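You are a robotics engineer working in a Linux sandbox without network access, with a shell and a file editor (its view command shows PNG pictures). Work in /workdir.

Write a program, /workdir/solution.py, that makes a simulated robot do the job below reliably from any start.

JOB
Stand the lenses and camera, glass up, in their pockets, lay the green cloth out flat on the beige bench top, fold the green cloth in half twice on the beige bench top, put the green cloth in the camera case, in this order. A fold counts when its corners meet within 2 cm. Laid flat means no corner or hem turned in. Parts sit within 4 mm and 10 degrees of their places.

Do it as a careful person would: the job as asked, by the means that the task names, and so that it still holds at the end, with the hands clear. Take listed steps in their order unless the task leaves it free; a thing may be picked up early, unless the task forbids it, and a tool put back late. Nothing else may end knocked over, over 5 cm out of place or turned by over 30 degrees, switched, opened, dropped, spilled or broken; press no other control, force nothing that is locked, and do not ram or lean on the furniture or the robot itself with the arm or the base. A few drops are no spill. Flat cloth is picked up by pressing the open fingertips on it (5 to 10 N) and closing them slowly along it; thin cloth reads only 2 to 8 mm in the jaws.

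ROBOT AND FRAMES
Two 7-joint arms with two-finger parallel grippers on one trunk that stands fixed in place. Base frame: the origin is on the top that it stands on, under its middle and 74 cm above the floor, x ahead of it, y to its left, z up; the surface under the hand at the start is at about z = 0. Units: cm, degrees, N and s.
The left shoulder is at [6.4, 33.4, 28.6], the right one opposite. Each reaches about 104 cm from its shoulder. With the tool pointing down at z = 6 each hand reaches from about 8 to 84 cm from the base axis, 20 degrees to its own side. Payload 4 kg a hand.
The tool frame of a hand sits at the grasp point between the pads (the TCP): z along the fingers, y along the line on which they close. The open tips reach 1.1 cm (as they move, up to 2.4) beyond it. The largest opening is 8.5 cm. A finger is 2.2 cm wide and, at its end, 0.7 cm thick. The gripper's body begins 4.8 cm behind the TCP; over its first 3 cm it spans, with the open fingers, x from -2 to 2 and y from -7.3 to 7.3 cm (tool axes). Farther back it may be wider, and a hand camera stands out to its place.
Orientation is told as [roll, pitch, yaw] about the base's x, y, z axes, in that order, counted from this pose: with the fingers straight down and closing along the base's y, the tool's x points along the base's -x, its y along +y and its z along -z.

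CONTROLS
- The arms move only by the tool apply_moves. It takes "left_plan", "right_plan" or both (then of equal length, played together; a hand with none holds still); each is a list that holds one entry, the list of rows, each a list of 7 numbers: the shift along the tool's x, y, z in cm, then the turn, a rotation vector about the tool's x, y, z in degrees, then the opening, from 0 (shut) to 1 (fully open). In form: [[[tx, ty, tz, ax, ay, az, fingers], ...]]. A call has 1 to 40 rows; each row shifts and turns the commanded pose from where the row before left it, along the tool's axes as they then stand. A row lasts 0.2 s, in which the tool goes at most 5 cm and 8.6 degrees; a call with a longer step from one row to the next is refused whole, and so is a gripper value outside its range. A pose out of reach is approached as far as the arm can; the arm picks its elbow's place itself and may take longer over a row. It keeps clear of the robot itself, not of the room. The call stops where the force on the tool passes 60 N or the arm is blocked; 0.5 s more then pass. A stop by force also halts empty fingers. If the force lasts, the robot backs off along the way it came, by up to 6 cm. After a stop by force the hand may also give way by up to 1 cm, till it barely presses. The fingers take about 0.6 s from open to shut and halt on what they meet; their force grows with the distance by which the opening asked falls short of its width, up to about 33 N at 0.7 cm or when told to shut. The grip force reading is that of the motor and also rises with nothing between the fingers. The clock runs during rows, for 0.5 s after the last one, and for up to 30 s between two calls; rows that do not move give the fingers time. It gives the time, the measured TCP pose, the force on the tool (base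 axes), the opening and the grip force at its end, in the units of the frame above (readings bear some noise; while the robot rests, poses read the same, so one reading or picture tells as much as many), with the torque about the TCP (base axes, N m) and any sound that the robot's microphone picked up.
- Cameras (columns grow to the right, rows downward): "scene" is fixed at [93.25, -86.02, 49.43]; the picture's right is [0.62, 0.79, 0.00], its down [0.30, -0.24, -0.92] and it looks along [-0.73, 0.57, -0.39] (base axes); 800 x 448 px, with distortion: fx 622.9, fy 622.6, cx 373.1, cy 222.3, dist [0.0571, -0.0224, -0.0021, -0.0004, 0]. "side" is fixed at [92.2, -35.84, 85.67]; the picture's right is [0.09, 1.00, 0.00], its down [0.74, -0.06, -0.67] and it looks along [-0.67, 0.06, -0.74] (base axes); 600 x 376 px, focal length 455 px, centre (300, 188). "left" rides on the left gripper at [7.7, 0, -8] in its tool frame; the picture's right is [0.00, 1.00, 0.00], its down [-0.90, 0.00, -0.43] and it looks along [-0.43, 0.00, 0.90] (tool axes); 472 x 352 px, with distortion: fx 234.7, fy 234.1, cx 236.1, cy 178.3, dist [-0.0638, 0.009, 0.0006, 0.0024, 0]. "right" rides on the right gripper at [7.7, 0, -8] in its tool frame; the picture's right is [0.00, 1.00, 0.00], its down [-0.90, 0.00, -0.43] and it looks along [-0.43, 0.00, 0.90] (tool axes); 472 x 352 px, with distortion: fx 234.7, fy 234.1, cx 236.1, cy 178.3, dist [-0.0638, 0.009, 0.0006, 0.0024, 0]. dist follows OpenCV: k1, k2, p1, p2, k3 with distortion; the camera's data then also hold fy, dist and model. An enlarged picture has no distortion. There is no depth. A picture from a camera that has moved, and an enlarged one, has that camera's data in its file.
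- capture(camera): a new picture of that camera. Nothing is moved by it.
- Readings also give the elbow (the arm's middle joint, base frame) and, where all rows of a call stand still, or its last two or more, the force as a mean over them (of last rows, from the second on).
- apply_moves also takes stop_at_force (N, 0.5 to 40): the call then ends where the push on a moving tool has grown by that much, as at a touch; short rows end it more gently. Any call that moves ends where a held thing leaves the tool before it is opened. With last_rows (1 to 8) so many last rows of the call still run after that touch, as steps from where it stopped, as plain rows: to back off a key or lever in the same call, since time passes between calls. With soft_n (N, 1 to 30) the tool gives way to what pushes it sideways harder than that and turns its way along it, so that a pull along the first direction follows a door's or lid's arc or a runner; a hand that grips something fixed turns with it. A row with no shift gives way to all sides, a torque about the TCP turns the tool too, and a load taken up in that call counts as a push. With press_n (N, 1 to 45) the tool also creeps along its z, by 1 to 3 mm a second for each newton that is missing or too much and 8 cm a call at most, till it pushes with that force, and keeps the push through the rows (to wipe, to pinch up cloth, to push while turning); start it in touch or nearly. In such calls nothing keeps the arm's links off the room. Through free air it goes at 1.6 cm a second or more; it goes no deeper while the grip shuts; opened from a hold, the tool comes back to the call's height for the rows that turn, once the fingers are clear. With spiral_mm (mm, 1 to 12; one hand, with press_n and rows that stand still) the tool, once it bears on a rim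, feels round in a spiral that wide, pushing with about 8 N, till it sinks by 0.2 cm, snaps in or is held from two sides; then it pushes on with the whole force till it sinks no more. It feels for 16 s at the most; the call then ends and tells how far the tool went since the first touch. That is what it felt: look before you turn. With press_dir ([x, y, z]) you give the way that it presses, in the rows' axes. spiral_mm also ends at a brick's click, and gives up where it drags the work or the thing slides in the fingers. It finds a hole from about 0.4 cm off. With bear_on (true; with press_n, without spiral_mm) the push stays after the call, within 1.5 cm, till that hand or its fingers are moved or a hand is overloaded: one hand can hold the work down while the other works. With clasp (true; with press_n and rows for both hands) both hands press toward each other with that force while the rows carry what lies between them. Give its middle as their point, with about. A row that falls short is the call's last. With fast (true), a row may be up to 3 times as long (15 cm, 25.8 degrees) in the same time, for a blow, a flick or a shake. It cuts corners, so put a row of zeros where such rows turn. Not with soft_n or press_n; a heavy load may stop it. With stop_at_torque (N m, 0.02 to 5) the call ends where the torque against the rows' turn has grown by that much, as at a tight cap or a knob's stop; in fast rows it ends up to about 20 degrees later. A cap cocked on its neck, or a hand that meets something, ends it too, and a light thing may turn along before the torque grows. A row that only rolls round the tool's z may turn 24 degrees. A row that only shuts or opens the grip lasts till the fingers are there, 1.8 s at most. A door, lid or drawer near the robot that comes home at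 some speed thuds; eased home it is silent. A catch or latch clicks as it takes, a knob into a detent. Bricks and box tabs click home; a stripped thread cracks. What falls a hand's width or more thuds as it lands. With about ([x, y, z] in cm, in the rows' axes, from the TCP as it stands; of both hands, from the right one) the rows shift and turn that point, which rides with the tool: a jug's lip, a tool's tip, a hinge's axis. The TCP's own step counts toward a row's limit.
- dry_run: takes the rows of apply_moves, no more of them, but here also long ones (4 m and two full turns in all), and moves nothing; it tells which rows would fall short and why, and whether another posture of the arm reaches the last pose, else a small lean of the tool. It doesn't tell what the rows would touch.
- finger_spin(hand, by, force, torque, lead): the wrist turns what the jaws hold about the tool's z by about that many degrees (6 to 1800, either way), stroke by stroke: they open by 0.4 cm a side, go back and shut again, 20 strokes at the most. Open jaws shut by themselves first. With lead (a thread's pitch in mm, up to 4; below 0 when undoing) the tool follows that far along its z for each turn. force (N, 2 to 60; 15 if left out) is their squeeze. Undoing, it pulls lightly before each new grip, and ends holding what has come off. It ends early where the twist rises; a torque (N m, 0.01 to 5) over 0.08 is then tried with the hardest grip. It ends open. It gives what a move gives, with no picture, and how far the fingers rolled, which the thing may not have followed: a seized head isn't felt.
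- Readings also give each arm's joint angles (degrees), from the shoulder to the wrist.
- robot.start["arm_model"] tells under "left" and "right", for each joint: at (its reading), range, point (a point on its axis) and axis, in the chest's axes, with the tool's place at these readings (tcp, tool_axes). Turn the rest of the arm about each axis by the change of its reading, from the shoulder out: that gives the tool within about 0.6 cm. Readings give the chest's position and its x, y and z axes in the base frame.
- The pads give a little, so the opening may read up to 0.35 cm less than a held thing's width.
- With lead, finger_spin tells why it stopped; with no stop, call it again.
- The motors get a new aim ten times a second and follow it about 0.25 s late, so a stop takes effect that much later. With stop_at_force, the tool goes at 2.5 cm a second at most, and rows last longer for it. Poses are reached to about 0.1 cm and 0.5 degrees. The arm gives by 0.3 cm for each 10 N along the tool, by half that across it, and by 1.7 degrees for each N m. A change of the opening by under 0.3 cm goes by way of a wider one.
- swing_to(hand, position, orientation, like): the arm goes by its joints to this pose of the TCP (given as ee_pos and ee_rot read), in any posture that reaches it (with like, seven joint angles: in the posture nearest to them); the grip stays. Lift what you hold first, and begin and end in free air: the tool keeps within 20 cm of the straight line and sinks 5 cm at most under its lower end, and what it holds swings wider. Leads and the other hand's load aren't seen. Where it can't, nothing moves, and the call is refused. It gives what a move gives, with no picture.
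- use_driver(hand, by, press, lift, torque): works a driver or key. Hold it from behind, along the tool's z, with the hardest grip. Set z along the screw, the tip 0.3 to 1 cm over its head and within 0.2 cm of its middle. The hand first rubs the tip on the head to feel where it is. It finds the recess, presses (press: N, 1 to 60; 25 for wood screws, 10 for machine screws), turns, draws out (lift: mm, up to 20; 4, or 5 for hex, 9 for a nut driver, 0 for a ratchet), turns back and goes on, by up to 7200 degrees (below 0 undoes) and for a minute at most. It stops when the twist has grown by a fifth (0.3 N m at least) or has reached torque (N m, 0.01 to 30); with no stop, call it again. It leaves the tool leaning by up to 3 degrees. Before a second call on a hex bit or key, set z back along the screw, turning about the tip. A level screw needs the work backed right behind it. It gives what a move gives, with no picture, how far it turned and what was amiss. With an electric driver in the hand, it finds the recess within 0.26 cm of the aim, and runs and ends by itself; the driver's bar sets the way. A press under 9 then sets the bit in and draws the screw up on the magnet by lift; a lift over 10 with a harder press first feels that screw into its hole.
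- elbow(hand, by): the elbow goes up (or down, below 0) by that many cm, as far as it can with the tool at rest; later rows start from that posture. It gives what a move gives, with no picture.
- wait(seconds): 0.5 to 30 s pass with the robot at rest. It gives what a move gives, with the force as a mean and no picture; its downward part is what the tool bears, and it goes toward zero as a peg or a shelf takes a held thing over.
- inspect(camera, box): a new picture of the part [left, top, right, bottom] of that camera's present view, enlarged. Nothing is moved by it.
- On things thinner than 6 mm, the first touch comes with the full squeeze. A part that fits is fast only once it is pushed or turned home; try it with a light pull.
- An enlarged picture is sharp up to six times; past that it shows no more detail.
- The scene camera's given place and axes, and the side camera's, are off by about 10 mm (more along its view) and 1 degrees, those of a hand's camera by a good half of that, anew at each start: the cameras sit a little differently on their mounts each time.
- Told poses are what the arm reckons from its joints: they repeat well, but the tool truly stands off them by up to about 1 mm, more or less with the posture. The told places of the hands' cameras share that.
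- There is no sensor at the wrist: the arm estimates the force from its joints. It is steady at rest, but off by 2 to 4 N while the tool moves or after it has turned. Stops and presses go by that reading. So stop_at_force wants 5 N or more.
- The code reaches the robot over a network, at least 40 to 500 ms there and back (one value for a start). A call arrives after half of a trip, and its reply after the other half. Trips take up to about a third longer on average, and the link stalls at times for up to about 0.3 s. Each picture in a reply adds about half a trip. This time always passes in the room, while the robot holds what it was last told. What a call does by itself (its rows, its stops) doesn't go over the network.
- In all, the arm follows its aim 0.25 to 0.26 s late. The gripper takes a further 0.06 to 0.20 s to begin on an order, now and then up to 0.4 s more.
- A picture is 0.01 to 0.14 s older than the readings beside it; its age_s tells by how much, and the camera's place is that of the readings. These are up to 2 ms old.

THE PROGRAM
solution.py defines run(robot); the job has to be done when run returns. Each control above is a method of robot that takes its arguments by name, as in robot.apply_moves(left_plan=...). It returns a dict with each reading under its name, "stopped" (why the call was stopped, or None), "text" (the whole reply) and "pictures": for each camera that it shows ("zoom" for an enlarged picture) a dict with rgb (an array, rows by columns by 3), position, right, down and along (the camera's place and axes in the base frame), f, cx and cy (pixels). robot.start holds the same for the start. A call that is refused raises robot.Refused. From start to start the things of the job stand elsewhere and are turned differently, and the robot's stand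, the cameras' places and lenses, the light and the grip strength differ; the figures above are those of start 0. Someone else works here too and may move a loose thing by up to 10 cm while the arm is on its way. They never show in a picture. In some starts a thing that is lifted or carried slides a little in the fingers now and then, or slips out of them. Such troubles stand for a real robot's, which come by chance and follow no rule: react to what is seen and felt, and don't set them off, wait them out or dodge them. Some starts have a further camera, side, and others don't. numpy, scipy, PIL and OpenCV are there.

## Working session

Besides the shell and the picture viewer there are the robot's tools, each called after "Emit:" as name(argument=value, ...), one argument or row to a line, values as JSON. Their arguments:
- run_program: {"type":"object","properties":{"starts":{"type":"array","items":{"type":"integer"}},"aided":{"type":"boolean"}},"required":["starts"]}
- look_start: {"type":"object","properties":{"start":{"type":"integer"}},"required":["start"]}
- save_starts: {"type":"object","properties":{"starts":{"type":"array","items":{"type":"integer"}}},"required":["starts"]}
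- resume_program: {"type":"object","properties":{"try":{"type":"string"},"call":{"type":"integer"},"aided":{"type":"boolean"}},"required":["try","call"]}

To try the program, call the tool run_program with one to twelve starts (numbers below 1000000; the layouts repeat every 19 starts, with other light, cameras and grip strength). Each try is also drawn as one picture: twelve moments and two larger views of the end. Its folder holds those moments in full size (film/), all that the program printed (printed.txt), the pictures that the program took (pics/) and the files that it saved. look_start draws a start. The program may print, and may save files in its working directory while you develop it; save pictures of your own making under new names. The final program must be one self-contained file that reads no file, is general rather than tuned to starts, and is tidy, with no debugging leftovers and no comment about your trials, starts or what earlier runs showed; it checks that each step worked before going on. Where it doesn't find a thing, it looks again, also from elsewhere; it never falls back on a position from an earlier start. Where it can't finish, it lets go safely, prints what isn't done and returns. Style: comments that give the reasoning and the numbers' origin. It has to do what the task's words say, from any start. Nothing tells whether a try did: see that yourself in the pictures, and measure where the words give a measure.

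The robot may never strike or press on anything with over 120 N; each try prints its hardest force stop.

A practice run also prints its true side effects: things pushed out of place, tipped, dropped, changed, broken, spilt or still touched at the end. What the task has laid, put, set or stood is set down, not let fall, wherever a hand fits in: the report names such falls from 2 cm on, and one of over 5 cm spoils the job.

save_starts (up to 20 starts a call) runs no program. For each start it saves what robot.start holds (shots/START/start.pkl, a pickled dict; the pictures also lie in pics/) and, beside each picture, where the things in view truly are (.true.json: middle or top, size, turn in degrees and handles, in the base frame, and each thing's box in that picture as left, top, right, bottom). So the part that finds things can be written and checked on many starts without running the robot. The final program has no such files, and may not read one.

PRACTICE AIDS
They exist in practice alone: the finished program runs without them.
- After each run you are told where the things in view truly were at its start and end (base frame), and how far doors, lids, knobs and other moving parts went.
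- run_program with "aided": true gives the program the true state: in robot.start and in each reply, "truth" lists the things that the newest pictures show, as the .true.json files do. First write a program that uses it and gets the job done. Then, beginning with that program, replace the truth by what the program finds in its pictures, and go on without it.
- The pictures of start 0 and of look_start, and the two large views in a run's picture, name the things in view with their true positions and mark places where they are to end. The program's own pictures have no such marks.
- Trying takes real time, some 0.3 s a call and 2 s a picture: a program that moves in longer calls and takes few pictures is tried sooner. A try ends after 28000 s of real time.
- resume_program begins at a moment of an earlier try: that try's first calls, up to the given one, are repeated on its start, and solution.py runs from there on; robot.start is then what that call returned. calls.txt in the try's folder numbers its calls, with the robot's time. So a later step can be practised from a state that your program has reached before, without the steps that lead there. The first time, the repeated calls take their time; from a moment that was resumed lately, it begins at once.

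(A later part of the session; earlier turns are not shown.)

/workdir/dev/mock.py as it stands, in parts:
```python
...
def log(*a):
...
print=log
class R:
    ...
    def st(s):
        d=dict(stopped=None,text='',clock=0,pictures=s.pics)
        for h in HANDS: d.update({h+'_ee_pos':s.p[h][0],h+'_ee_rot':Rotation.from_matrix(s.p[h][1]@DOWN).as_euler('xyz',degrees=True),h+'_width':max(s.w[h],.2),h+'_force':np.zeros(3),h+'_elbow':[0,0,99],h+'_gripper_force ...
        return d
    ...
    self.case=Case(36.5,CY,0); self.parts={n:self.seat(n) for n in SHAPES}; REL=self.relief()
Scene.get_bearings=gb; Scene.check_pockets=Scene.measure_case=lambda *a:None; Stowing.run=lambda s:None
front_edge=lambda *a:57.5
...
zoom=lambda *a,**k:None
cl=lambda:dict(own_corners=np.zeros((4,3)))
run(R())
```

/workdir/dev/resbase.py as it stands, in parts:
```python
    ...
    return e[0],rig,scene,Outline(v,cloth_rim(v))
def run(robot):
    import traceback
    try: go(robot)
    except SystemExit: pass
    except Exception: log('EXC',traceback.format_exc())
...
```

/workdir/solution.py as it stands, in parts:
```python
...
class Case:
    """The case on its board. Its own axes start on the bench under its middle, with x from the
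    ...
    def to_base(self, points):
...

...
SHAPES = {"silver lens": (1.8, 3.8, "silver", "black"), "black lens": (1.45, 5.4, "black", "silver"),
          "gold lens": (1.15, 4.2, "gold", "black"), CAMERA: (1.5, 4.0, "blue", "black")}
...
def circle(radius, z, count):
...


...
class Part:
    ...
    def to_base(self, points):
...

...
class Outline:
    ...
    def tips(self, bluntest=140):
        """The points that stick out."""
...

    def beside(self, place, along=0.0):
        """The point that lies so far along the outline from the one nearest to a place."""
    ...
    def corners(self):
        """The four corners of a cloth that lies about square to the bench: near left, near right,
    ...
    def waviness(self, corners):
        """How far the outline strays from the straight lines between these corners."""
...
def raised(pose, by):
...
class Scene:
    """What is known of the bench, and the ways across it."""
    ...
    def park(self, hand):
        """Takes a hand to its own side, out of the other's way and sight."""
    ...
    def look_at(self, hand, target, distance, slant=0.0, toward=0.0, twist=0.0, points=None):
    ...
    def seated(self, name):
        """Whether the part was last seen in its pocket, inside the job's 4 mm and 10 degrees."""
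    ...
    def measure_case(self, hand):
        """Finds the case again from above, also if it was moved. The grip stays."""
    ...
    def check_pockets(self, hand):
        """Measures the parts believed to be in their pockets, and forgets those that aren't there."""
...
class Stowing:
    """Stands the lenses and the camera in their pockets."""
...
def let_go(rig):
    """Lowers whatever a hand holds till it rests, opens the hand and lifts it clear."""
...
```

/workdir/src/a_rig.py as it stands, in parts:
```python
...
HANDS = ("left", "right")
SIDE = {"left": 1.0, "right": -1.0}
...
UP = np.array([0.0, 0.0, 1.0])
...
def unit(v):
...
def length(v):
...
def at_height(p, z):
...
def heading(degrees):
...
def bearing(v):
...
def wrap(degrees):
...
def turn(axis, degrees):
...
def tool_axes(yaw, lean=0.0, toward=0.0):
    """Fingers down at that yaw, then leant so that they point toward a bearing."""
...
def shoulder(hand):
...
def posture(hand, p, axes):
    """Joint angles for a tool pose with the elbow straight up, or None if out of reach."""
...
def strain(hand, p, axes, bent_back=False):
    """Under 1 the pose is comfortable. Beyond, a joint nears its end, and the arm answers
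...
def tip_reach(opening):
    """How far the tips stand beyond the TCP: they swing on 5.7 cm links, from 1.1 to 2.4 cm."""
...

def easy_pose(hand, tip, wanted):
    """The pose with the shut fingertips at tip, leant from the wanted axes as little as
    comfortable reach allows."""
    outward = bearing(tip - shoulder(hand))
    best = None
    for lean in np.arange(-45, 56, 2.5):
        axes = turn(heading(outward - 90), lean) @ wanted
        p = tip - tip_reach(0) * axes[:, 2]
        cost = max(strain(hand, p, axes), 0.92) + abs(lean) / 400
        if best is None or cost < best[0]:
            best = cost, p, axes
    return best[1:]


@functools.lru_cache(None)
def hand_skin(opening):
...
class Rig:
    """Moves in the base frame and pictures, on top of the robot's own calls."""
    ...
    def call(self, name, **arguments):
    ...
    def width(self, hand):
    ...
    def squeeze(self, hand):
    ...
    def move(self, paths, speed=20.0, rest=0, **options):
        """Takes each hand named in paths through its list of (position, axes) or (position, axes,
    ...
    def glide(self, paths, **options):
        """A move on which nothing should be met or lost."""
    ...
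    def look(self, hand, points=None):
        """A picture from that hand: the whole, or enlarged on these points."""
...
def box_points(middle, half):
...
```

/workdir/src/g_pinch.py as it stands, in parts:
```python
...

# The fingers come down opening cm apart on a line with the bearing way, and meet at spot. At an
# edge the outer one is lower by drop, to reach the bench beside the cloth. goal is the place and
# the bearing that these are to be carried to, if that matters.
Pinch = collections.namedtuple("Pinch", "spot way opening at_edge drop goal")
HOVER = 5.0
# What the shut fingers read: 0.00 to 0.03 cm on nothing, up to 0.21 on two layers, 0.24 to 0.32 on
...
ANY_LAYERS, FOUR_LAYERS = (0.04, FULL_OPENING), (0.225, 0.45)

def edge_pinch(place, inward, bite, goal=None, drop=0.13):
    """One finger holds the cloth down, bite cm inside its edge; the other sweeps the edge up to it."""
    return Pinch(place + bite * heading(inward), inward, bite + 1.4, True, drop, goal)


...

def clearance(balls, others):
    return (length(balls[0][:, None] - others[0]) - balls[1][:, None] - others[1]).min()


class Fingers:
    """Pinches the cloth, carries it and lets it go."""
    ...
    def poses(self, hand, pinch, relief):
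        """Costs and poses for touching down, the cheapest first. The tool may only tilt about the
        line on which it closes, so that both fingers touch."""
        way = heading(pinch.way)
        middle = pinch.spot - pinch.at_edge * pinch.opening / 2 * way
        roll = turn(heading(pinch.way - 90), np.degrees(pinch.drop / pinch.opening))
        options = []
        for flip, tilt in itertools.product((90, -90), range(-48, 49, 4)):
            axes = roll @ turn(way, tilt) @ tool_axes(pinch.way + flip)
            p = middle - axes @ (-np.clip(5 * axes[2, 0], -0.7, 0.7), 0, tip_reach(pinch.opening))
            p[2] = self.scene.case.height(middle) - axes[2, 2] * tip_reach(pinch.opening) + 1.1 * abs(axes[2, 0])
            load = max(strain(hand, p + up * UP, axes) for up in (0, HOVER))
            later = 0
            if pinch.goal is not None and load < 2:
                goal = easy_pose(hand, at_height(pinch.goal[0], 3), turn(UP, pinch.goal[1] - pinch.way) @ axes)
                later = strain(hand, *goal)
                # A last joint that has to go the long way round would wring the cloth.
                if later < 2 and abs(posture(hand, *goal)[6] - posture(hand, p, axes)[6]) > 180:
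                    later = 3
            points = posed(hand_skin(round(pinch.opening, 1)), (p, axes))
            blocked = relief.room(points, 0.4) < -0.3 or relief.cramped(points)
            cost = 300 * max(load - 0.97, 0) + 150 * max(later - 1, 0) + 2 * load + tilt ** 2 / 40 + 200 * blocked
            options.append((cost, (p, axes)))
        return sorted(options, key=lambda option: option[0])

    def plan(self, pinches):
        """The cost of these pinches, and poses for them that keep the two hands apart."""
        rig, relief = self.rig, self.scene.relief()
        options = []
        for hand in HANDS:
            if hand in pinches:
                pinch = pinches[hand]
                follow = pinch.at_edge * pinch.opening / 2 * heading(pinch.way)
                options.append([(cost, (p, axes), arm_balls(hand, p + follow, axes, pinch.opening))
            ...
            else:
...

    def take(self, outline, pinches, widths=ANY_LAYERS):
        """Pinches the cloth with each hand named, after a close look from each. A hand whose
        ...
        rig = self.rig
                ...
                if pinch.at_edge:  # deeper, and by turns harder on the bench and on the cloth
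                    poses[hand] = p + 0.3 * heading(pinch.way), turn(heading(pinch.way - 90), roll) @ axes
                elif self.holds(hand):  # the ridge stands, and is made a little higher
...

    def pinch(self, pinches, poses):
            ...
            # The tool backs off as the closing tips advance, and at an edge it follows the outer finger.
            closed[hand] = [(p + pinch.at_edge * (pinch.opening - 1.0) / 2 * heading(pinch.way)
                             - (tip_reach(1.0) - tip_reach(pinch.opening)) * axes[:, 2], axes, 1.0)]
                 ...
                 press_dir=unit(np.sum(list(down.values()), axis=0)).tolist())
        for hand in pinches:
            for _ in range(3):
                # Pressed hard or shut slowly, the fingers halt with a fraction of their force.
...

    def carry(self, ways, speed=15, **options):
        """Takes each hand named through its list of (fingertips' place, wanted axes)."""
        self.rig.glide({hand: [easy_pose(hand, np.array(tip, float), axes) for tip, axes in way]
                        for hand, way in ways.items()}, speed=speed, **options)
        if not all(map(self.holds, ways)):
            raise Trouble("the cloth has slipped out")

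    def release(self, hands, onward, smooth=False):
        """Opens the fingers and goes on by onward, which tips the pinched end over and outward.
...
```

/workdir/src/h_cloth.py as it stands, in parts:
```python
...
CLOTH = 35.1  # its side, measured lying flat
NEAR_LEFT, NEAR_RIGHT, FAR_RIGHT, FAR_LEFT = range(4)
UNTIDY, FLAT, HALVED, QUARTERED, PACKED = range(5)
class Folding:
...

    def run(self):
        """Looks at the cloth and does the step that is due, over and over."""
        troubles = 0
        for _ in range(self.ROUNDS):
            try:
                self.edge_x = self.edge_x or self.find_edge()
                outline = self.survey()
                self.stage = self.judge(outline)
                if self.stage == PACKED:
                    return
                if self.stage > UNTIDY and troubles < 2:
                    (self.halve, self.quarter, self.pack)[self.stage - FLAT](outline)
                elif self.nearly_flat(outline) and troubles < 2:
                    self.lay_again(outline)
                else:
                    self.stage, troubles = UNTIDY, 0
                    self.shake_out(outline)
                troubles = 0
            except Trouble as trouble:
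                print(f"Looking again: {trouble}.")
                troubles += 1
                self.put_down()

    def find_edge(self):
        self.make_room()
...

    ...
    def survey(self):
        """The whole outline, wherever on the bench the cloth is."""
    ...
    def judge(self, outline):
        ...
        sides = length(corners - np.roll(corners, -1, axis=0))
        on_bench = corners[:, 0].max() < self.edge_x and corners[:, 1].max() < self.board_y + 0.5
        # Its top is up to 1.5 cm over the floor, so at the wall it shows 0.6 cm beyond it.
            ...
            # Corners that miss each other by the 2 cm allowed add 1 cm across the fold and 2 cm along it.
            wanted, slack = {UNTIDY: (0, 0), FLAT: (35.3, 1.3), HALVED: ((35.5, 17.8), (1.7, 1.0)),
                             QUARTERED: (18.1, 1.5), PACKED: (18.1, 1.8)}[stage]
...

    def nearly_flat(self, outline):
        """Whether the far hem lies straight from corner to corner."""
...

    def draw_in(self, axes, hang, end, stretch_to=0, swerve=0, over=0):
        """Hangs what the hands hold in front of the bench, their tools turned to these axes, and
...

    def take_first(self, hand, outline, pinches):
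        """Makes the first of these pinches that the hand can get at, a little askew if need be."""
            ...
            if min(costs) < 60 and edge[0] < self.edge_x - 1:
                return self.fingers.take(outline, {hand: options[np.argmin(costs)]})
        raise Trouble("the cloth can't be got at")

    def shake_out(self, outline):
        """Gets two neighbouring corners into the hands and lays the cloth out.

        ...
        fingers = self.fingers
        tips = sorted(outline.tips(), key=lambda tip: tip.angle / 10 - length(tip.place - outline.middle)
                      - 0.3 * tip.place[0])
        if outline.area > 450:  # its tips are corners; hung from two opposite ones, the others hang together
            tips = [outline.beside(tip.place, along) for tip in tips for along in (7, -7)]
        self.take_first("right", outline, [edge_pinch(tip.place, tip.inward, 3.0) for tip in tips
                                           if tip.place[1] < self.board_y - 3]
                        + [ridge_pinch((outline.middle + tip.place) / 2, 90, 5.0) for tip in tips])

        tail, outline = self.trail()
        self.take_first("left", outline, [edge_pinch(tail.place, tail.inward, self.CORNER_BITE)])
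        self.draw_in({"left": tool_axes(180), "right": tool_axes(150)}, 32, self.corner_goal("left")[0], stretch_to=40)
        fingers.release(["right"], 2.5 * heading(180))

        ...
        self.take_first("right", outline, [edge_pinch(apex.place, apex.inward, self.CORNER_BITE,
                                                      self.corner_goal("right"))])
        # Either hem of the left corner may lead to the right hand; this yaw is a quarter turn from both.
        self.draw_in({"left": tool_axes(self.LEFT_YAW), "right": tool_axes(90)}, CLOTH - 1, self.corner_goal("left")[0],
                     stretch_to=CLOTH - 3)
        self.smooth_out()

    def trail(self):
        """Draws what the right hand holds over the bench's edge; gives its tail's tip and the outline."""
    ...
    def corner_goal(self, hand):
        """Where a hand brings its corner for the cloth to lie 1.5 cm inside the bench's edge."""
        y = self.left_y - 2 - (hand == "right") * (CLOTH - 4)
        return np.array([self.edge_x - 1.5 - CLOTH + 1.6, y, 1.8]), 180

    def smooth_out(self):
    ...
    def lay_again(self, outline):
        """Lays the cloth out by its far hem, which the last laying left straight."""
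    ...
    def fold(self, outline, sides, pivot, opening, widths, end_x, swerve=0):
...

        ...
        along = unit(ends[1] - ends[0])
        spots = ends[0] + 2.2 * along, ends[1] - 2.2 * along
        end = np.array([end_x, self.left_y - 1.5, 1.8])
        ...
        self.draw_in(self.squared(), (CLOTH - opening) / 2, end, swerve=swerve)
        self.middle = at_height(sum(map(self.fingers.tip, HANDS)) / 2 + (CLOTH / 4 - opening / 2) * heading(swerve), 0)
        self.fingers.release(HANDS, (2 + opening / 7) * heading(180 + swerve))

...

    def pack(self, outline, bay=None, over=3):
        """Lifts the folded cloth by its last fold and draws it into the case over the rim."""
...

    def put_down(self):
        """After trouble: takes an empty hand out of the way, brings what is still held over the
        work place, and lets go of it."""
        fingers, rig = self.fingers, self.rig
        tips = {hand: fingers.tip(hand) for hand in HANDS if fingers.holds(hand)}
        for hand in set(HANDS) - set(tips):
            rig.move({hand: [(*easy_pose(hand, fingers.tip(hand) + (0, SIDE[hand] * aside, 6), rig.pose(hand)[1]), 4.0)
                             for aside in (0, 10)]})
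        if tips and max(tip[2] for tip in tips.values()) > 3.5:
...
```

```bash
cd /workdir; cp -r src dev/src_017; python3 - <<'E'
import re
def sub(path, old, new):
    s=open(path).read(); assert s.count(old)==1,(path,old,s.count(old)); open(path,'w').write(s.replace(old,new))
def between(path, a, b, new):
    s=open(path).read(); i=s.index(a); j=s.index(b,i) if b else len(s); open(path,'w').write(s[:i]+new+s[j:])
A='src/a_rig.py'; G='src/g_pinch.py'; H='src/h_cloth.py'
between(A,'def easy_pose','@functools','''def easy_pose(hand, tip, wanted, toward=None):
    """The pose with the shut fingertips at tip, leant from the wanted axes as little as
    comfortable reach allows: toward that bearing or back, else in the arm's own plane."""
    if toward is None:
        toward = bearing(tip - shoulder(hand))
    best = None
    for lean in np.arange(-55, 56, 2.5):
        axes = turn(heading(toward - 90), lean) @ wanted
        p = tip - tip_reach(0) * axes[:, 2]
        cost = max(strain(hand, p, axes), 0.92) + abs(lean) / 400
        if best is None or cost < best[0]:
            best = cost, p, axes
    return best[1:]


''')
between(G,'# The fingers come down','HOVER','''# The fingers come down opening cm apart on a line with the bearing way, and meet at spot. At an
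# edge the outer one is lower by drop, to reach the bench beside the cloth. route lists the places
# that they are to be carried through, each with the turn (degrees) that they have made by then.
Pinch = collections.namedtuple("Pinch", "spot way opening at_edge drop route")
''')
between(G,'def edge_pinch','def clearance','''def edge_pinch(place, inward, bite, route=(), drop=0.13):
    """One finger holds the cloth down, bite cm inside its edge; the other sweeps the edge up to it."""
    return Pinch(place + bite * heading(inward), inward, bite + 1.4, True, drop, route)


def ridge_pinch(spot, across, opening):
    """Both fingers stand on the cloth and push up a ridge between them."""
    return Pinch(spot, across, opening, False, 0.0, ())


''')
between(G,'            later = 0\n','            points = posed','''            later = 0
            for place, turned in pinch.route if load < 1.3 else ():
                pose = easy_pose(hand, place, turn(UP, turned) @ axes, pinch.way + turned)
                later = max(later, strain(hand, *pose))
                # A last joint that has to go the long way round would wring the cloth.
                if later < 2 and abs(posture(hand, *pose)[6] - posture(hand, p, axes)[6]) > 180:
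                    later = 3
''')
sub(G,'''            cost = 300 * max(load - 0.97, 0) + 150 * max(later - 1, 0)''','''            cost = 300 * max(load - 0.97, 0) + 150 * max(later - 0.97, 0)''')
sub(G,'p + 0.3 * heading(pinch.way)','p + 0.5 * heading(pinch.way)')
between(G,'            closed[hand] = ','        for hand in pinches:\n            print("pinch"','''            closed[hand] = [(p + pinch.at_edge * pinch.opening / 2 * heading(pinch.way)
                             - (tip_reach(0) - tip_reach(pinch.opening)) * axes[:, 2], axes, 0.0)]
        rig.move(closed, speed=3, rest=1, press_n=float(np.mean(list(error.values()))) + 8,
                 press_dir=unit(np.sum(list(down.values()), axis=0)).tolist())
        for hand, up in itertools.product(pinches, (0.15, 0.25, 0.25)):
            # Only a first touch under 0.6 cm comes with the full squeeze.
            if rig.squeeze(hand) < 14 or rig.width(hand) > FOUR_LAYERS[1] and up < 0.2:
                print("regrip", rig.width(hand), rig.squeeze(hand))
                rig.move({hand: [(*raised(rig.pose(hand), up), opening) for opening in (rig.width(hand) + 0.4, 0.0)]},
                         rest=1)
        rig.move({hand: [raised(rig.pose(hand), 1.2)] for hand in pinches}, speed=3)
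''')
between(G,'    def carry','        if not all(map(self.holds, ways))','''    def carry(self, ways, speed=15, **options):
        """Takes each hand named through its list of steps, each the arguments of easy_pose."""
        self.rig.glide({hand: [easy_pose(hand, np.array(tip, float), *more) for tip, *more in way]
                        for hand, way in ways.items()}, speed=speed, **options)
''')

between(H,'    def run(self)','    def find_edge','''    def run(self):
        """Looks at the cloth and does the step that is due, over and over."""
        tries = 0  # at this stage; after two, the cloth is shaken out afresh
        for _ in range(self.ROUNDS):
            try:
                self.put_down()
                self.edge_x = self.edge_x or self.find_edge()
                outline = self.survey()
                stage = self.judge(outline)
                tries, self.stage = 1 + tries * (stage == self.stage), stage
                if stage == PACKED:
                    return
                if stage > UNTIDY and tries < 3:
                    (self.halve, self.quarter, self.pack)[stage - FLAT](outline)
                elif self.nearly_flat(outline) and tries < 3:
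                    self.lay_again(outline)
                else:
                    self.stage, tries = UNTIDY, 0
                    self.shake_out(outline)
            except Trouble as trouble:
                print(f"Looking again: {trouble}.")

''')
sub(H,'corners[:, 0].max() < self.edge_x and','corners[:, 0].max() < self.edge_x + 0.7 and')
sub(H,'HALVED: ((35.5, 17.8), (1.7, 1.0))','HALVED: ((35.5, 17.4), (1.7, 1.4))')
between(H,'    def draw_in','    def take_first','''    def routes(self, tips, hang, end, swerve=0, over=0):
        """For each hand the places that its fingertips pass from tips on, each with the bearing in
        which the cloth is to trail: straight up, so that nothing is dragged askew; out, till after
        three steps it hangs, hang cm long, in front of the bench; and in, till the left one is at end.
        The way bends by swerve degrees at its end, and passes over something over cm high."""
        line = at_height(tips[1] - tips[0], 0)
        skew = wrap(bearing(line) + 90)
        x, y, z = end
        aside = 0.08 * swerve  # so that the hand on the inside of the curve doesn't back up
        lifted = at_height(tips[0], min(hang + 4, 20))
        out = np.array([self.edge_x + 5, y + aside, hang + 4 + over])
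        steps = [(lifted, skew), ((lifted + out) / 2, skew / 2), (out, 0),
                 (at_height(out, min(0.45 * hang, 12) + over), 0), ((self.edge_x, out[1], 5 + over), 0)]
        if swerve:
            steps += [((x - 1, out[1], 3.5), 0), ((x - 2, y + 0.8 * aside, 3.2), swerve / 3),
                      ((x - 1.6, y + 0.4 * aside, 3.0), swerve / 1.5), (end, swerve)]
        else:
            steps += [((x + 6, y, 3.5 + over), 0), ((x + 3, y, z + 1.2), 0), (end, 0)]
        return {hand: [(left + k * length(line) * heading(trail - 90), trail) for left, trail in steps]
                for k, hand in enumerate(HANDS)}

    def draw_in(self, outline, pinches, widths, *way):
        """Makes these pinches, the left hand's first, and takes the cloth along the routes for that
        way. Both hands move as one piece and lean only as the cloth can bend: it keeps any shear."""
        fingers = self.fingers
        routes = self.routes([pinch.spot for pinch in pinches], *way)
        fingers.take(outline, {
            hand: pinch._replace(route=[(place, trail - route[0][1]) for place, trail in (*route[:3:2], route[-1])])
            for pinch, (hand, route) in zip(pinches, routes.items())}, widths)
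        ways = {hand: [(place, turn(UP, trail - route[0][1]) @ self.rig.pose(hand)[1], trail) for place, trail in route]
                for hand, route in self.routes(list(map(fingers.tip, HANDS)), *way).items()}
        fingers.carry({hand: steps[:1] for hand, steps in ways.items()}, speed=12, rest=1)
        self.hanging()
        fingers.carry({hand: steps[1:3] for hand, steps in ways.items()}, rest=2)
        self.hanging()
        fingers.carry({hand: steps[3:] for hand, steps in ways.items()})

    def stretch_and_lay(self, yaws, hang, span):
        """Hangs what the hands hold in front of the bench, with the tools at these yaws, pulls it
        taut, to this span at most, and draws it in."""
        fingers = self.fingers

        def ways(tips, steps):
            return {hand: [(place, tool_axes(yaw + trail)) for place, trail in route[steps]]
                    for yaw, (hand, route) in zip(yaws, self.routes(tips, hang, self.corner_goal("left")).items())}

        fingers.carry(ways(list(map(fingers.tip, HANDS)), slice(3)), rest=2)
        left = fingers.tip("left")
        self.rig.move({"right": [easy_pose("right", left - (0, span, 0), tool_axes(yaws[1]))]},
                      speed=2.5, stop_at_force=8)
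        print("stretched", length(fingers.tip("right") - fingers.tip("left")) - 0.8)
        self.hanging()
        fingers.carry(ways([left, fingers.tip("right") + (0, 0.8, 0)], slice(3, None)))

    def hanging(self):
        pass

''')
between(H,'        tips = sorted(outline.tips(), key=lambda tip: tip.angle / 10','        tail, outline = self.trail()','''        tips = sorted(outline.tips(), key=lambda tip: tip.angle / 10 - length(tip.place - outline.middle)
                      - 0.3 * tip.place[0])
        pinches = [edge_pinch(tip.place, tip.inward, 3.0) for tip in tips if tip.place[1] < self.board_y - 3]
        if outline.area > min(450, 0.8 * np.prod(cv2.minAreaRect(outline.points[:, :2].astype(np.float32))[1])):
            # It lies spread or folded. A low ridge takes the top layer alone; and it is made well
            # off a corner, since hung from two opposite ones, the others hang together.
            hems = [outline.beside(tip.place, along) for along in (12, -12)
                    for tip in sorted(tips, key=lambda tip: tip.place @ heading(135))]
            pinches = [ridge_pinch(hem.place + 4 * heading(hem.inward), hem.inward + 90, 3.2) for hem in hems]
        self.take_first("right", outline, pinches + [ridge_pinch((outline.middle + tip.place) / 2, 90, 5.0) for tip in tips])

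''')
sub(H,'''self.draw_in({"left": tool_axes(180), "right": tool_axes(150)}, 32, self.corner_goal("left")[0], stretch_to=40)''','self.stretch_and_lay((180, 150), 31, 40)')
sub(H,'''self.corner_goal("right"))])''','''[(self.corner_goal("right"), wrap(180 - apex.inward))])])''')
between(H,'        self.draw_in({"left": tool_axes(self.LEFT_YAW)','        self.smooth_out()','''        self.stretch_and_lay((self.LEFT_YAW, 90), CLOTH - 2, CLOTH - 3)
''')
sub(H,'y, 1.8]), 180','y, 1.8])')
between(H,'        self.fingers.take(outline, {\n            hand: edge_pinch(outline.beside(corners[k]','        self.smooth_out()','''        pinches = [edge_pinch(outline.beside(corners[k] + side * insets[k] * unit(hem)).place, bearing(hem) - 90,
                              self.HEM_BITE) for k, side in ((FAR_LEFT, 1), (FAR_RIGHT, -1))]
        self.draw_in(outline, pinches, ANY_LAYERS, CLOTH - self.HEM_BITE - 1,
                     (self.edge_x - 1.5 - CLOTH + self.HEM_BITE, self.left_y - insets[FAR_LEFT], 1.8))
''')
between(H,'        spots = ends[0] + 2.2','        self.middle = at_height(sum(map','''        pinches = [ridge_pinch(end + ((outline.beside(end).place - end) @ along + inset) * along, bearing(along) + 90, opening)
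                   for end, inset in zip(ends, (2.2, -2.2))]
        self.draw_in(outline, pinches, widths, (CLOTH - opening) / 2, (end_x, self.left_y - 1.5, 1.8), swerve)
''')
between(H,'    def pack','    def put_down','''    def pack(self, outline):
        """Lifts the folded cloth by its last fold and draws it into the case over the rim."""
        scene = self.scene
        scene.measure_case("right")
        bay = scene.case.to_base([*np.mean(Case.BAY, axis=0), Case.BAY_Z])
        left, right = outline.corners()[0][:2]
        half = length(right - left) / 2 - 2.1
        pinches = [edge_pinch(outline.beside((left + right) / 2 + side * half * unit(left - right)).place,
                              bearing(right - left) + 90, self.T_BITE, drop=self.T_DROP) for side in (1, -1)]
        self.draw_in(outline, pinches, FOUR_LAYERS, CLOTH / 2 - 2, bay + (self.T_BITE - CLOTH / 4 - 0.6, half, 2), 0, 3)
        self.middle = at_height(bay, 0)
        self.fingers.release(HANDS, 0)

''')
sub(H,'''        """After trouble: takes an empty hand out of the way, brings what is still held over the
        work place, and lets go of it."""''','''        """If a step was broken off: takes an empty hand out of the way, brings what is still held over
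        the work place, and lets go of it."""''')
sub(H,'''        for hand in set(HANDS) - set(tips):
            rig.move({hand: [(*easy_pose(hand, fingers.tip(hand) + (0, SIDE[hand] * aside, 6), rig.pose(hand)[1]), 4.0)
                             for aside in (0, 10)]})''','''        for hand in HANDS:
            if hand not in tips and (tips or fingers.tip(hand)[2] < 6):
                rig.move({hand: [(*easy_pose(hand, fingers.tip(hand) + (0, SIDE[hand] * aside, 6), rig.pose(hand)[1]), 4.0)
                                 for aside in (0, 10)]})''')
open('src/i_main.py','w').write('''

# ---------------------------------------------------------------- the job

def attempt(step, times=2):
    """Runs a step, and again if it meets trouble. Tells whether it got through."""
    for _ in range(times):
        try:
            step()
            return True
        except Trouble as trouble:
            print(f"Trouble: {trouble}.")
    return False


def run(robot):
    rig = Rig(robot)
    scene = Scene(rig)
    if not attempt(scene.get_bearings):
        print("Nothing is done: the case wasn't found.")
        return
    stowing, folding = Stowing(scene), Folding(scene)
    stowing.run()
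    attempt(lambda: let_go(rig))
    if all(map(scene.seated, SHAPES)):
        folding.run()
        attempt(folding.put_down)
        attempt(lambda: scene.check_pockets("right"))
        stowing.run()  # in case a part has been knocked since
        attempt(lambda: let_go(rig))
    for hand in HANDS:
        attempt(lambda: scene.park(hand))
    undone = [f"standing the {name} in its pocket" for name in SHAPES if not scene.seated(name)]
    undone += ["laying the cloth flat", "the first fold", "the second fold", "putting the cloth in the case"][folding.stage:]
    print("Not done: " + "; ".join(undone) + "." if undone else "All done.")
''')
E
cat > dev/exp10.py <<'E'

_pinch=Fingers.pinch
def _rep(self,tag):
    self.rig.call('capture',camera='scene'); t=cl()
    log('HELD',tag,[self.tip(h).round(2).tolist() for h in HANDS])
def _p(self,pinches,poses):
    _pinch(self,pinches,poses)
    if Folding.last in('quarter','pack'): _rep(self,'pinch')
Fingers.pinch=_p
_F=Folding
class Folding(_F):
    ROUNDS=30; last='heap'; n=0
    def hanging(self):
        if self.last in('quarter','pack'):
            zoom(self.rig,sum(map(self.fingers.tip,HANDS))/2-7*UP,22,tag=self.last); log('HELD','hang',[self.fingers.tip(h).round(2).tolist() for h in HANDS])
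        elif self.last=='halve': _rep(self.fingers,'hang')
    def judge(self,o):
        s=_F.judge(self,o); t=cl(); c,g=o.corners(); k=np.array(t['own_corners']); D=np.sort(length(k[:,None]-k),axis=1)
        log('SURVEY',self.last,'->',s,'miss %.1f'%(D[:,1].max() if self.last=='halve' else D.max()),'area %.0f'%o.area,'gaps',g,'sides',length(c-np.roll(c,-1,0)),'wav %.2f'%o.waviness(c),c[:,:2].round(1).tolist())
        if self.last in('quarter','pack') and D.max()<7:
            z=1.3*(self.last=='pack'); q=at_height(c[FAR_RIGHT]+(-1,1,0),z); self.rig.look('right',box_points(at_height(o.middle,z),(11,11,0)))
            self.scene.look_at('right',q,20,45,135,points=q+circle(4.5,0,12))
            if self.last=='quarter' and D.max()<3: s=QUARTERED
        if s==PACKED: s=0; self.scene.check_pockets('right')
        T=_t.time()-_T0
        if T>4100 or s==0 and T>3200: raise SystemExit
        return s
    def pack(self,o):
        self.T_BITE=(2.0,2.5)[(layout0+self.n)%2]; self.n+=1; log('VARIANT',self.T_BITE); Folding.last='pack'; _F.pack(self,o)
def _w(n):
    def f(self,*a):
        Folding.last=n; return getattr(_F,n)(self,*a)
    setattr(Folding,n,f)
for n in 'shake_out lay_again halve quarter'.split(): _w(n)
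def go(robot):
    global layout0
    for t in robot.start.get('truth',[]):
        if 'centre' in t: _TR[t['name']]=t
    layout0=int(robot.start['pictures']['left']['rgb'].sum())%2
    _run(robot)
E
sed -i 's/^def run(robot):/_run=run\ndef run(robot):/' dev/resbase.py
cat > dev/b.sh <<'E'
#!/bin/sh
cd /workdir; cat src/*.py dev/hook.py dev/resbase.py dev/exp$1.py > solution.py; shift; for a in "$@"; do echo "$a" >> solution.py; done; python3 -c "compile(open('solution.py').read(),'s','exec')"; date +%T
E
dev/b.sh 10; sed -i 's/^run(R())/Folding.ROUNDS=6\nrun(R())/' dev/mock.py; export OMP_NUM_THREADS=1; (time python3 dev/mock.py -9 0) 2>&1 | cut -c1-260 & python3 dev/mock.py 21 3 > /tmp/b.txt; wait; echo; cut -c1-260 /tmp/b.txt
```

```text
07:58:33
SURVEY heap -> 0
  roll 18 left -70
  ! 33 ['shake_out', 'smooth_out', 'rel', 'release'] {'left': (np.float64(1.11), array([ 17., -26.,   3.]), array([ 80.,  46.,   0., 103.,  19.,   7., -44.]))} gap 5.7 room 0.2
  ! 34 ['survey', 'make_room', 'travel', 'glide'] {'left': (np.float64(1.06), array([ 17., -25.,  13.]), array([ 80.,  34.,   0., 105.,  13.,  11., -37.]))} gap 5.8 room 7.0
SURVEY shake_out -> 0
  ! 47 ['lay_again', 'smooth_out', 'rel', 'release'] {'left': (np.float64(1.04), array([ 18., -25.,   3.]), array([ 75.,  46.,   0., 102., -34.,  10.,  48.]))} gap 4.9 room 0.2
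SURVEY lay_again -> 1
SURVEY halve -> 2
SURVEY quarter -> 3
VARIANT 2.0
SURVEY pack -> 4
  roll 138 left -70
  ! 153 ['shake_out', 'smooth_out', 'rel', 'release'] {'left': (np.float64(1.11), array([ 17., -26.,   3.]), array([ 80.,  46.,   0., 103.,  19.,   7., -44.]))} gap 5.7 room 0.2
  ! 154 ['run', 'attempt', '<lambda>', 'let_go'] {'left': (np.float64(1.06), array([ 17., -25.,  13.]), array([ 80.,  34.,   0., 105.,  13.,  11., -37.]))} gap 5.8 room 10.0
  ! 155 ['run', 'attempt', '<lambda>', 'let_go'] {'left': (np.float64(1.06), array([ 17., -25.,  21.]), array([ 80.,  26.,   0., 100.,   6.,  24., -30.]))} gap 2.7 room 12.0
  ! 158 ['<lambda>', 'park', 'travel', 'glide'] {'left': (np.float64(1.06), array([ 17., -25.,  21.]), array([ 80.,  26.,   0., 100.,   6.,  24., -30.]))} gap 2.7 room 14.4
Not done: laying the cloth flat; the first fold; the second fold; putting the cloth in the case.

real	0m15.410s
user	0m14.426s
sys	0m0.833s

SURVEY heap -> 0
  roll 18 left -72
SURVEY shake_out -> 0
SURVEY lay_again -> 1
SURVEY halve -> 2
SURVEY quarter -> 3
VARIANT 2.0
SURVEY pack -> 4
  roll 138 left -72
Not done: laying the cloth flat; the first fold; the second fold; putting the cloth in the case.
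```

```bash
cd /workdir; sed -i 's/scene.measure_case("right")/scene.measure_case("left")/' src/h_cloth.py; sed -i 's/Scene.check_pockets=Scene.measure_case=lambda \*a:None/Scene.check_pockets=Scene.measure_case=lambda s,h:s.travel(h,viewpoint(h,s.case.strip().mean(0),27,15,180))/' dev/mock.py; dev/b.sh 10; export OMP_NUM_THREADS=1; python3 dev/mock.py -9 0 v > /tmp/a.txt & python3 dev/mock.py 21 3 v > /tmp/b.txt; wait; for f in a b; do grep -E "^take|  !|SURV|EXC|Look" /tmp/$f.txt | sed -E 's/^take.*\)\} /take /' | cut -c1-220; done; awk '/SURVEY halve/{f=1} /SURVEY pack/{f=0} f' /tmp/a.txt | grep "#" | sed -E 's/F\[0. 0. 0.\]//g; s/el\[[^]]*\]//g' | cut -c1-150
```

```text
07:58:56
SURVEY heap -> 0
take 0.979822757207943 [(array([-0.54,  1.6 ,  0.  ]), 108.6926186571612)]
take 11.666900265832124 [(array([-19.68,  -4.07,   0.  ]), 107.3904776233396)]
take 1.2302921450751831 [(array([ 0.05,  1.96, -0.  ]), 88.54907297973199)]
  ! 33 ['shake_out', 'smooth_out', 'rel', 'release'] {'left': (np.float64(1.11), array([ 17., -26.,   3.]), array([ 80.,  46.,   0., 103.,  19.,   7., -44.]))} gap 5.7 room 0.2
  ! 34 ['survey', 'make_room', 'travel', 'glide'] {'left': (np.float64(1.06), array([ 17., -25.,  13.]), array([ 80.,  34.,   0., 105.,  13.,  11., -37.]))} gap 5.8 room 7.0
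SURVEY shake_out -> 0
take 6.423964389974647 [(array([-12.  ,   2.04,   0.  ]), 90.2174855346304), (array([-0.  ,  2.07,  0.  ]), 90.00000000000006)]
  ! 47 ['lay_again', 'smooth_out', 'rel', 'release'] {'left': (np.float64(1.04), array([ 18., -25.,   3.]), array([ 75.,  46.,   0., 102., -34.,  10.,  48.]))} gap 4.9 room 0.2
SURVEY lay_again -> 1
take 2.676025820524062 [(array([ 0., -0.,  0.]), 89.99999999999977), (array([ 0., -0.,  0.]), 89.99999999999977)]
SURVEY halve -> 2
take 22.699987238370255 [(array([-15.32, -12.86,   0.  ]), 129.99999999999963), (array([15.32, 12.86, -0.  ]), 129.99999999999963)]
SURVEY quarter -> 3
take 22.6841367166192 [(array([-12.02,  -4.98,   0.  ]), 89.46830330156689), (array([24.03, -4.76,  0.  ]), 91.0752479755725)]
SURVEY pack -> 4
take 0.9809890985918912 [(array([ 0., -0.,  0.]), 180.0)]
take 11.666900265832124 [(array([-19.68,  -4.07,   0.  ]), 107.3904776233396)]
take 1.4129222606051057 [(array([-1.39,  1.38,  0.  ]), 135.18718488434743)]
  ! 155 ['shake_out', 'smooth_out', 'rel', 'release'] {'left': (np.float64(1.11), array([ 17., -26.,   3.]), array([ 80.,  46.,   0., 103.,  19.,   7., -44.]))} gap 5.7 room 0.2
  ! 156 ['<lambda>', '<lambda>', 'travel', 'glide'] {} gap -1.5 room 10.9
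  ! 157 ['run', 'attempt', '<lambda>', 'let_go'] {'left': (np.float64(1.06), array([ 17., -25.,  13.]), array([ 80.,  34.,   0., 105.,  13.,  11., -37.]))} gap 0.5 room 10.0
  ! 158 ['run', 'attempt', '<lambda>', 'let_go'] {'left': (np.float64(1.06), array([ 17., -25.,  21.]), array([ 80.,  26.,   0., 100.,   6.,  24., -30.]))} gap -0.2 room 12.0
  ! 159 ['<lambda>', 'park', 'travel', 'glide'] {'left': (np.float64(1.06), array([ 17., -25.,  21.]), array([ 80.,  26.,   0., 100.,   6.,  24., -30.]))} gap -4.4 room 14.4
  ! 160 ['<lambda>', 'park', 'travel', 'glide'] {'right': (np.float64(1.03), array([ 30., -37.,  30.]), array([-15.,  -7.,   0., 115.,  -4.,  73.,   8.]))} gap 37.2 room 14.2
SURVEY heap -> 0
take 1.6606924219062442 [(array([-0.54,  1.6 ,  0.  ]), 108.69261865716118)]
take 3.3957178450244423 [(array([-8.22, -0.48,  0.  ]), 107.18190129512263)]
take 1.3755715522959926 [(array([ 0.05,  1.96, -0.  ]), 88.54907297973304)]
SURVEY shake_out -> 0
take 2.7671988584888174 [(array([-0.  ,  2.07,  0.  ]), 90.00000000000001), (array([-0.  ,  2.07,  0.  ]), 90.00000000000001)]
SURVEY lay_again -> 1
take 2.7953440395385405 [(array([ 0., -0.,  0.]), 90.0), (array([ 0., -0.,  0.]), 90.0)]
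SURVEY halve -> 2
take 22.608073704209378 [(array([-15.32, -12.86,   0.  ]), 130.00000000000009), (array([15.32, 12.86, -0.  ]), 130.00000000000009)]
SURVEY quarter -> 3
take 22.89542273764243 [(array([-12.02,  -4.98,   0.  ]), 89.46830330156635), (array([24.03, -4.76,  0.  ]), 91.07524797557197)]
SURVEY pack -> 4
take 1.5641976334689243 [(array([ 0., -0.,  0.]), 179.99999999999963)]
take 3.395717845024432 [(array([-8.22, -0.48,  0.  ]), 107.18190129512276)]
take 1.6016028040229242 [(array([-1.39,  1.38,  0.  ]), 135.19545489190358)]
  ! 156 ['<lambda>', '<lambda>', 'travel', 'glide'] {} gap -2.3 room 10.4
  ! 157 ['run', 'attempt', '<lambda>', 'let_go'] {} gap -0.1 room 10.6
  ! 158 ['run', 'attempt', '<lambda>', 'let_go'] {} gap -2.3 room 12.7
  ! 159 ['<lambda>', 'park', 'travel', 'glide'] {} gap -7.9 room 18.7
   #80 0s/9 apply r [ 40.45 -46.24   7.02]  w6.50 g30   
   #82 0s/9 apply l [ 32.16 -36.37   7.02]  w6.50 g30   
   #84 0s/9 apply l [ 32.16 -36.37   2.72]  w6.50 g30  r [ 40.45 -46.24   2.72]  w6.50 g30   
   #85 0s/9 apply l [ 32.16 -36.37   2.72]  w6.50 g30   
   #86 0s/9 apply r [ 40.45 -46.24   2.72]  w6.50 g30   
   #87 0s/9 apply l [ 32.02 -36.2    3.33]  w0.20 g30  r [ 40.59 -46.41   3.33]  w0.20 g30   
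   #88 0s/9 apply l [ 32.02 -36.2    4.53]  w0.20 g30  r [ 40.59 -46.41   4.53]  w0.20 g30   
   #90 0s/9 apply l [ 32.02 -36.2    4.53]  w3.00 g30  r [ 40.59 -46.41   4.53]  w3.00 g30   
   #91 0s/9 apply l [ 32.02 -36.2    4.53]  w3.00 g30   
   #92 0s/9 apply r [ 40.59 -46.41   4.53]  w3.00 g30   
   #93 0s/9 apply l [ 32.01 -36.19   4.58]  w0.20 g30  r [ 40.6  -46.42   4.58]  w0.20 g30   
   #94 0s/9 apply l [ 32.01 -36.19   5.78]  w0.20 g30  r [ 40.6  -46.42   5.78]  w0.20 g30   
   #96 0s/9 apply l [ 32.01 -36.19   5.78]  w3.00 g30  r [ 40.6  -46.42   5.78]  w3.00 g30   
   #97 0s/9 apply l [ 32.01 -36.19   5.78]  w3.00 g30   
   #98 0s/9 apply r [ 40.6  -46.42   5.78]  w3.00 g30   
   #99 0s/9 apply l [ 32.   -36.17   5.83]  w0.20 g30  r [ 40.61 -46.44   5.83]  w0.20 g30   
   #100 0s/9 apply l [ 32.   -36.17   7.03]  w0.20 g30  r [ 40.61 -46.44   7.03]  w0.20 g30   
   #102 0s/9 apply l [ 32.   -36.17   7.03]  w3.00 g30  r [ 40.61 -46.44   7.03]  w3.00 g30   
   #103 0s/9 apply l [ 32.   -36.17   7.03]  w3.00 g30   
   #104 0s/9 apply r [ 40.61 -46.44   7.03]  w3.00 g30   
   #105 0s/9 apply l [ 31.99 -36.16   7.08]  w0.20 g30  r [ 40.62 -46.45   7.08]  w0.20 g30   
   #106 0s/9 apply l [ 31.99 -36.16   8.28]  w0.20 g30  r [ 40.62 -46.45   8.28]  w0.20 g30   
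   #108 0s/9 apply l [ 32.06 -36.1   20.56]  w0.20 g30  r [ 40.62 -46.45  20.56]  w0.20 g30   
   #109 0s/9 apply l [ 61.92 -25.18  20.48]  w0.20 g30  r [ 62.5  -38.62  20.56]  w0.20 g30   
   #110 0s/9 apply l [ 39.5  -25.18   4.06]  w0.20 g30  r [ 39.5  -38.62   4.06]  w0.20 g30   
   #111 0s/9 apply l [ 39.5  -25.18   4.06]  w4.00 g30  r [ 39.5  -38.62   4.06]  w4.00 g30   
   #112 0s/9 apply l [ 36.57 -25.18  13.06]  w4.00 g30  r [ 36.57 -38.62  13.06]  w4.00 g30   
   #113 0s/9 apply l [40.   7.5 30. ]  w8.50 g30   
   #114 0s/9 apply r [ 38.67 -31.9   20.01]  w8.50 g30   
   #117 0s/9 apply r [ 55.51 -43.76  10.22]  w8.50 g30   
   #119 0s/9 apply l [26.52 -5.1  20.48]  w8.50 g30   
   #120 0s/10 apply r [ 37.99 -38.73   7.55]  w3.40 g30   
   #122 0s/10 apply l [ 37.99 -25.44   7.48]  w3.40 g30   
   #124 0s/10 apply l [ 37.99 -25.44   3.18]  w3.40 g30  r [ 37.99 -38.73   3.25]  w3.40 g30   
   #125 0s/10 apply l [ 37.99 -25.44   3.18]  w3.40 g30   
   #126 0s/10 apply r [ 37.99 -38.73   3.25]  w3.40 g30   
   #127 0s/10 apply l [ 39.68 -25.42   3.27]  w0.20 g30  r [ 39.68 -38.77   3.33]  w0.20 g30   
   #128 0s/10 apply l [ 39.68 -25.42   4.47]  w0.20 g30  r [ 39.68 -38.77   4.53]  w0.20 g30   
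   #130 0s/10 apply l [ 38.49 -25.44   3.18]  w3.40 g30  r [ 38.49 -38.73   3.25]  w3.40 g30   
   #131 0s/10 apply l [ 38.49 -25.44   3.18]  w3.40 g30   
   #132 0s/10 apply r [ 38.49 -38.73   3.25]  w3.40 g30   
   #133 0s/10 apply l [ 40.18 -25.42   3.27]  w0.20 g30  r [ 40.18 -38.77   3.33]  w0.20 g30   
   #134 0s/10 apply l [ 40.18 -25.42   4.47]  w0.20 g30  r [ 40.18 -38.77   4.53]  w0.20 g30   
   #136 0s/10 apply l [ 38.99 -25.44   3.18]  w3.40 g30  r [ 38.99 -38.73   3.25]  w3.40 g30   
   #137 0s/10 apply l [ 38.99 -25.44   3.18]  w3.40 g30   
   #138 0s/10 apply r [ 38.99 -38.73   3.25]  w3.40 g30   
   #139 0s/10 apply l [ 40.68 -25.42   3.27]  w0.20 g30  r [ 40.68 -38.77   3.33]  w0.20 g30   
   #140 0s/10 apply l [ 40.68 -25.42   4.47]  w0.20 g30  r [ 40.68 -38.77   4.53]  w0.20 g30   
   #142 0s/10 apply l [ 39.49 -25.44   3.18]  w3.40 g30  r [ 39.49 -38.73   3.25]  w3.40 g30   
   #143 0s/10 apply l [ 39.49 -25.44   3.18]  w3.40 g30   
   #144 0s/10 apply r [ 39.49 -38.73   3.25]  w3.40 g30   
   #145 0s/10 apply l [ 41.18 -25.42   3.27]  w0.20 g30  r [ 41.18 -38.77   3.33]  w0.20 g30   
   #146 0s/10 apply l [ 41.18 -25.42   4.47]  w0.20 g30  r [ 41.18 -38.77   4.53]  w0.20 g30   
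   #148 0s/10 apply l [ 41.18 -25.42  21.88]  w0.20 g30  r [ 41.18 -38.77  21.72]  w0.20 g30   
   #149 0s/10 apply l [62.17 -1.9  24.88]  w0.20 g30  r [ 62.19 -15.25  24.72]  w0.20 g30   
   #150 0s/10 apply l [32.42 -1.9   5.65]  w0.20 g30  r [ 32.82 -15.25   5.48]  w0.20 g30   
   #151 0s/10 apply l [32.42 -1.9   5.65]  w4.00 g30  r [ 32.82 -15.25   5.48]  w4.00 g30   
   #152 0s/10 apply l [32.42 -1.9  14.65]  w4.00 g30  r [ 32.82 -15.25  14.48]  w4.00 g30   
   #153 0s/11 apply l [40. 23. 30.]  w8.50 g30   
   #154 0s/11 apply r [33.57 -9.   20.01]  w8.50 g30   
```

```bash
cd /workdir; python3 - <<'E'
p='src/i_main.py'; s=open(p).read()
s=s.replace('''        attempt(lambda: scene.check_pockets("right"))''','''        attempt(lambda: scene.park("left"))
        attempt(lambda: scene.check_pockets("right"))''')
open(p,'w').write(s)
E
sed -i "s/h+'_width':max(s.w\[h\],.2)/h+'_width':max(s.w[h],.25)/" dev/mock.py
dev/b.sh 10; export OMP_NUM_THREADS=1; python3 dev/mock.py 21 3 | cut -c1-200; cat dev/sum.py
```

```text
07:59:24
SURVEY heap -> 0
  roll 18 left -72
SURVEY shake_out -> 0
SURVEY lay_again -> 1
SURVEY halve -> 2
SURVEY quarter -> 3
VARIANT 2.0
SURVEY pack -> 4
  roll 110 left -72
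Not done: laying the cloth flat; the first fold; the second fold; putting the cloth in the case.
import sys,re,glob
for d in sorted(glob.glob(f'/workdir/runs/{sys.argv[1]}_start*'),key=lambda d:int(d.split('start')[1])):
    s=d.split('start')[1]
    if len(sys.argv)>2 and s not in sys.argv[2:]: continue
    out=[]; op=''
    for l in open(d+'/log.txt'):
        if l.startswith('VARIANT'): out.append(l[8:].strip()+' ::')
        if l.startswith('CLOTH'): op=l.split(']]')[1].split()[1]
        if l.startswith('Looking'): out.append('!'+l[15:48].strip())
        if l.startswith(('tail','apex')): out.append(l[0]+re.search(r'angle=np.float64\((\d+)',l)[1])
        if l.startswith('stretched'): out.append('s%.0f'%float(l.split()[1]))
        if l.startswith('regrip'): out.append('^')
        if l.startswith('pinch'): w=l.split(); out.append(w[1][0].upper()+('' if float(w[3])>14 else '(%d)'%float(w[3])) if float(w[2])>0.04 else w[1][0])
        if l.startswith('SURVEY'): w=l.split(); out.append(f'[{w[1][:4]}>{w[3]} {op}'+(' m'+w[5] if w[1] in('halve','quarter','pack','shift') else '')+']')
        if l.startswith(('EXC','END')): out.append(l[:12].strip())
    print(s,' '.join(out))
```

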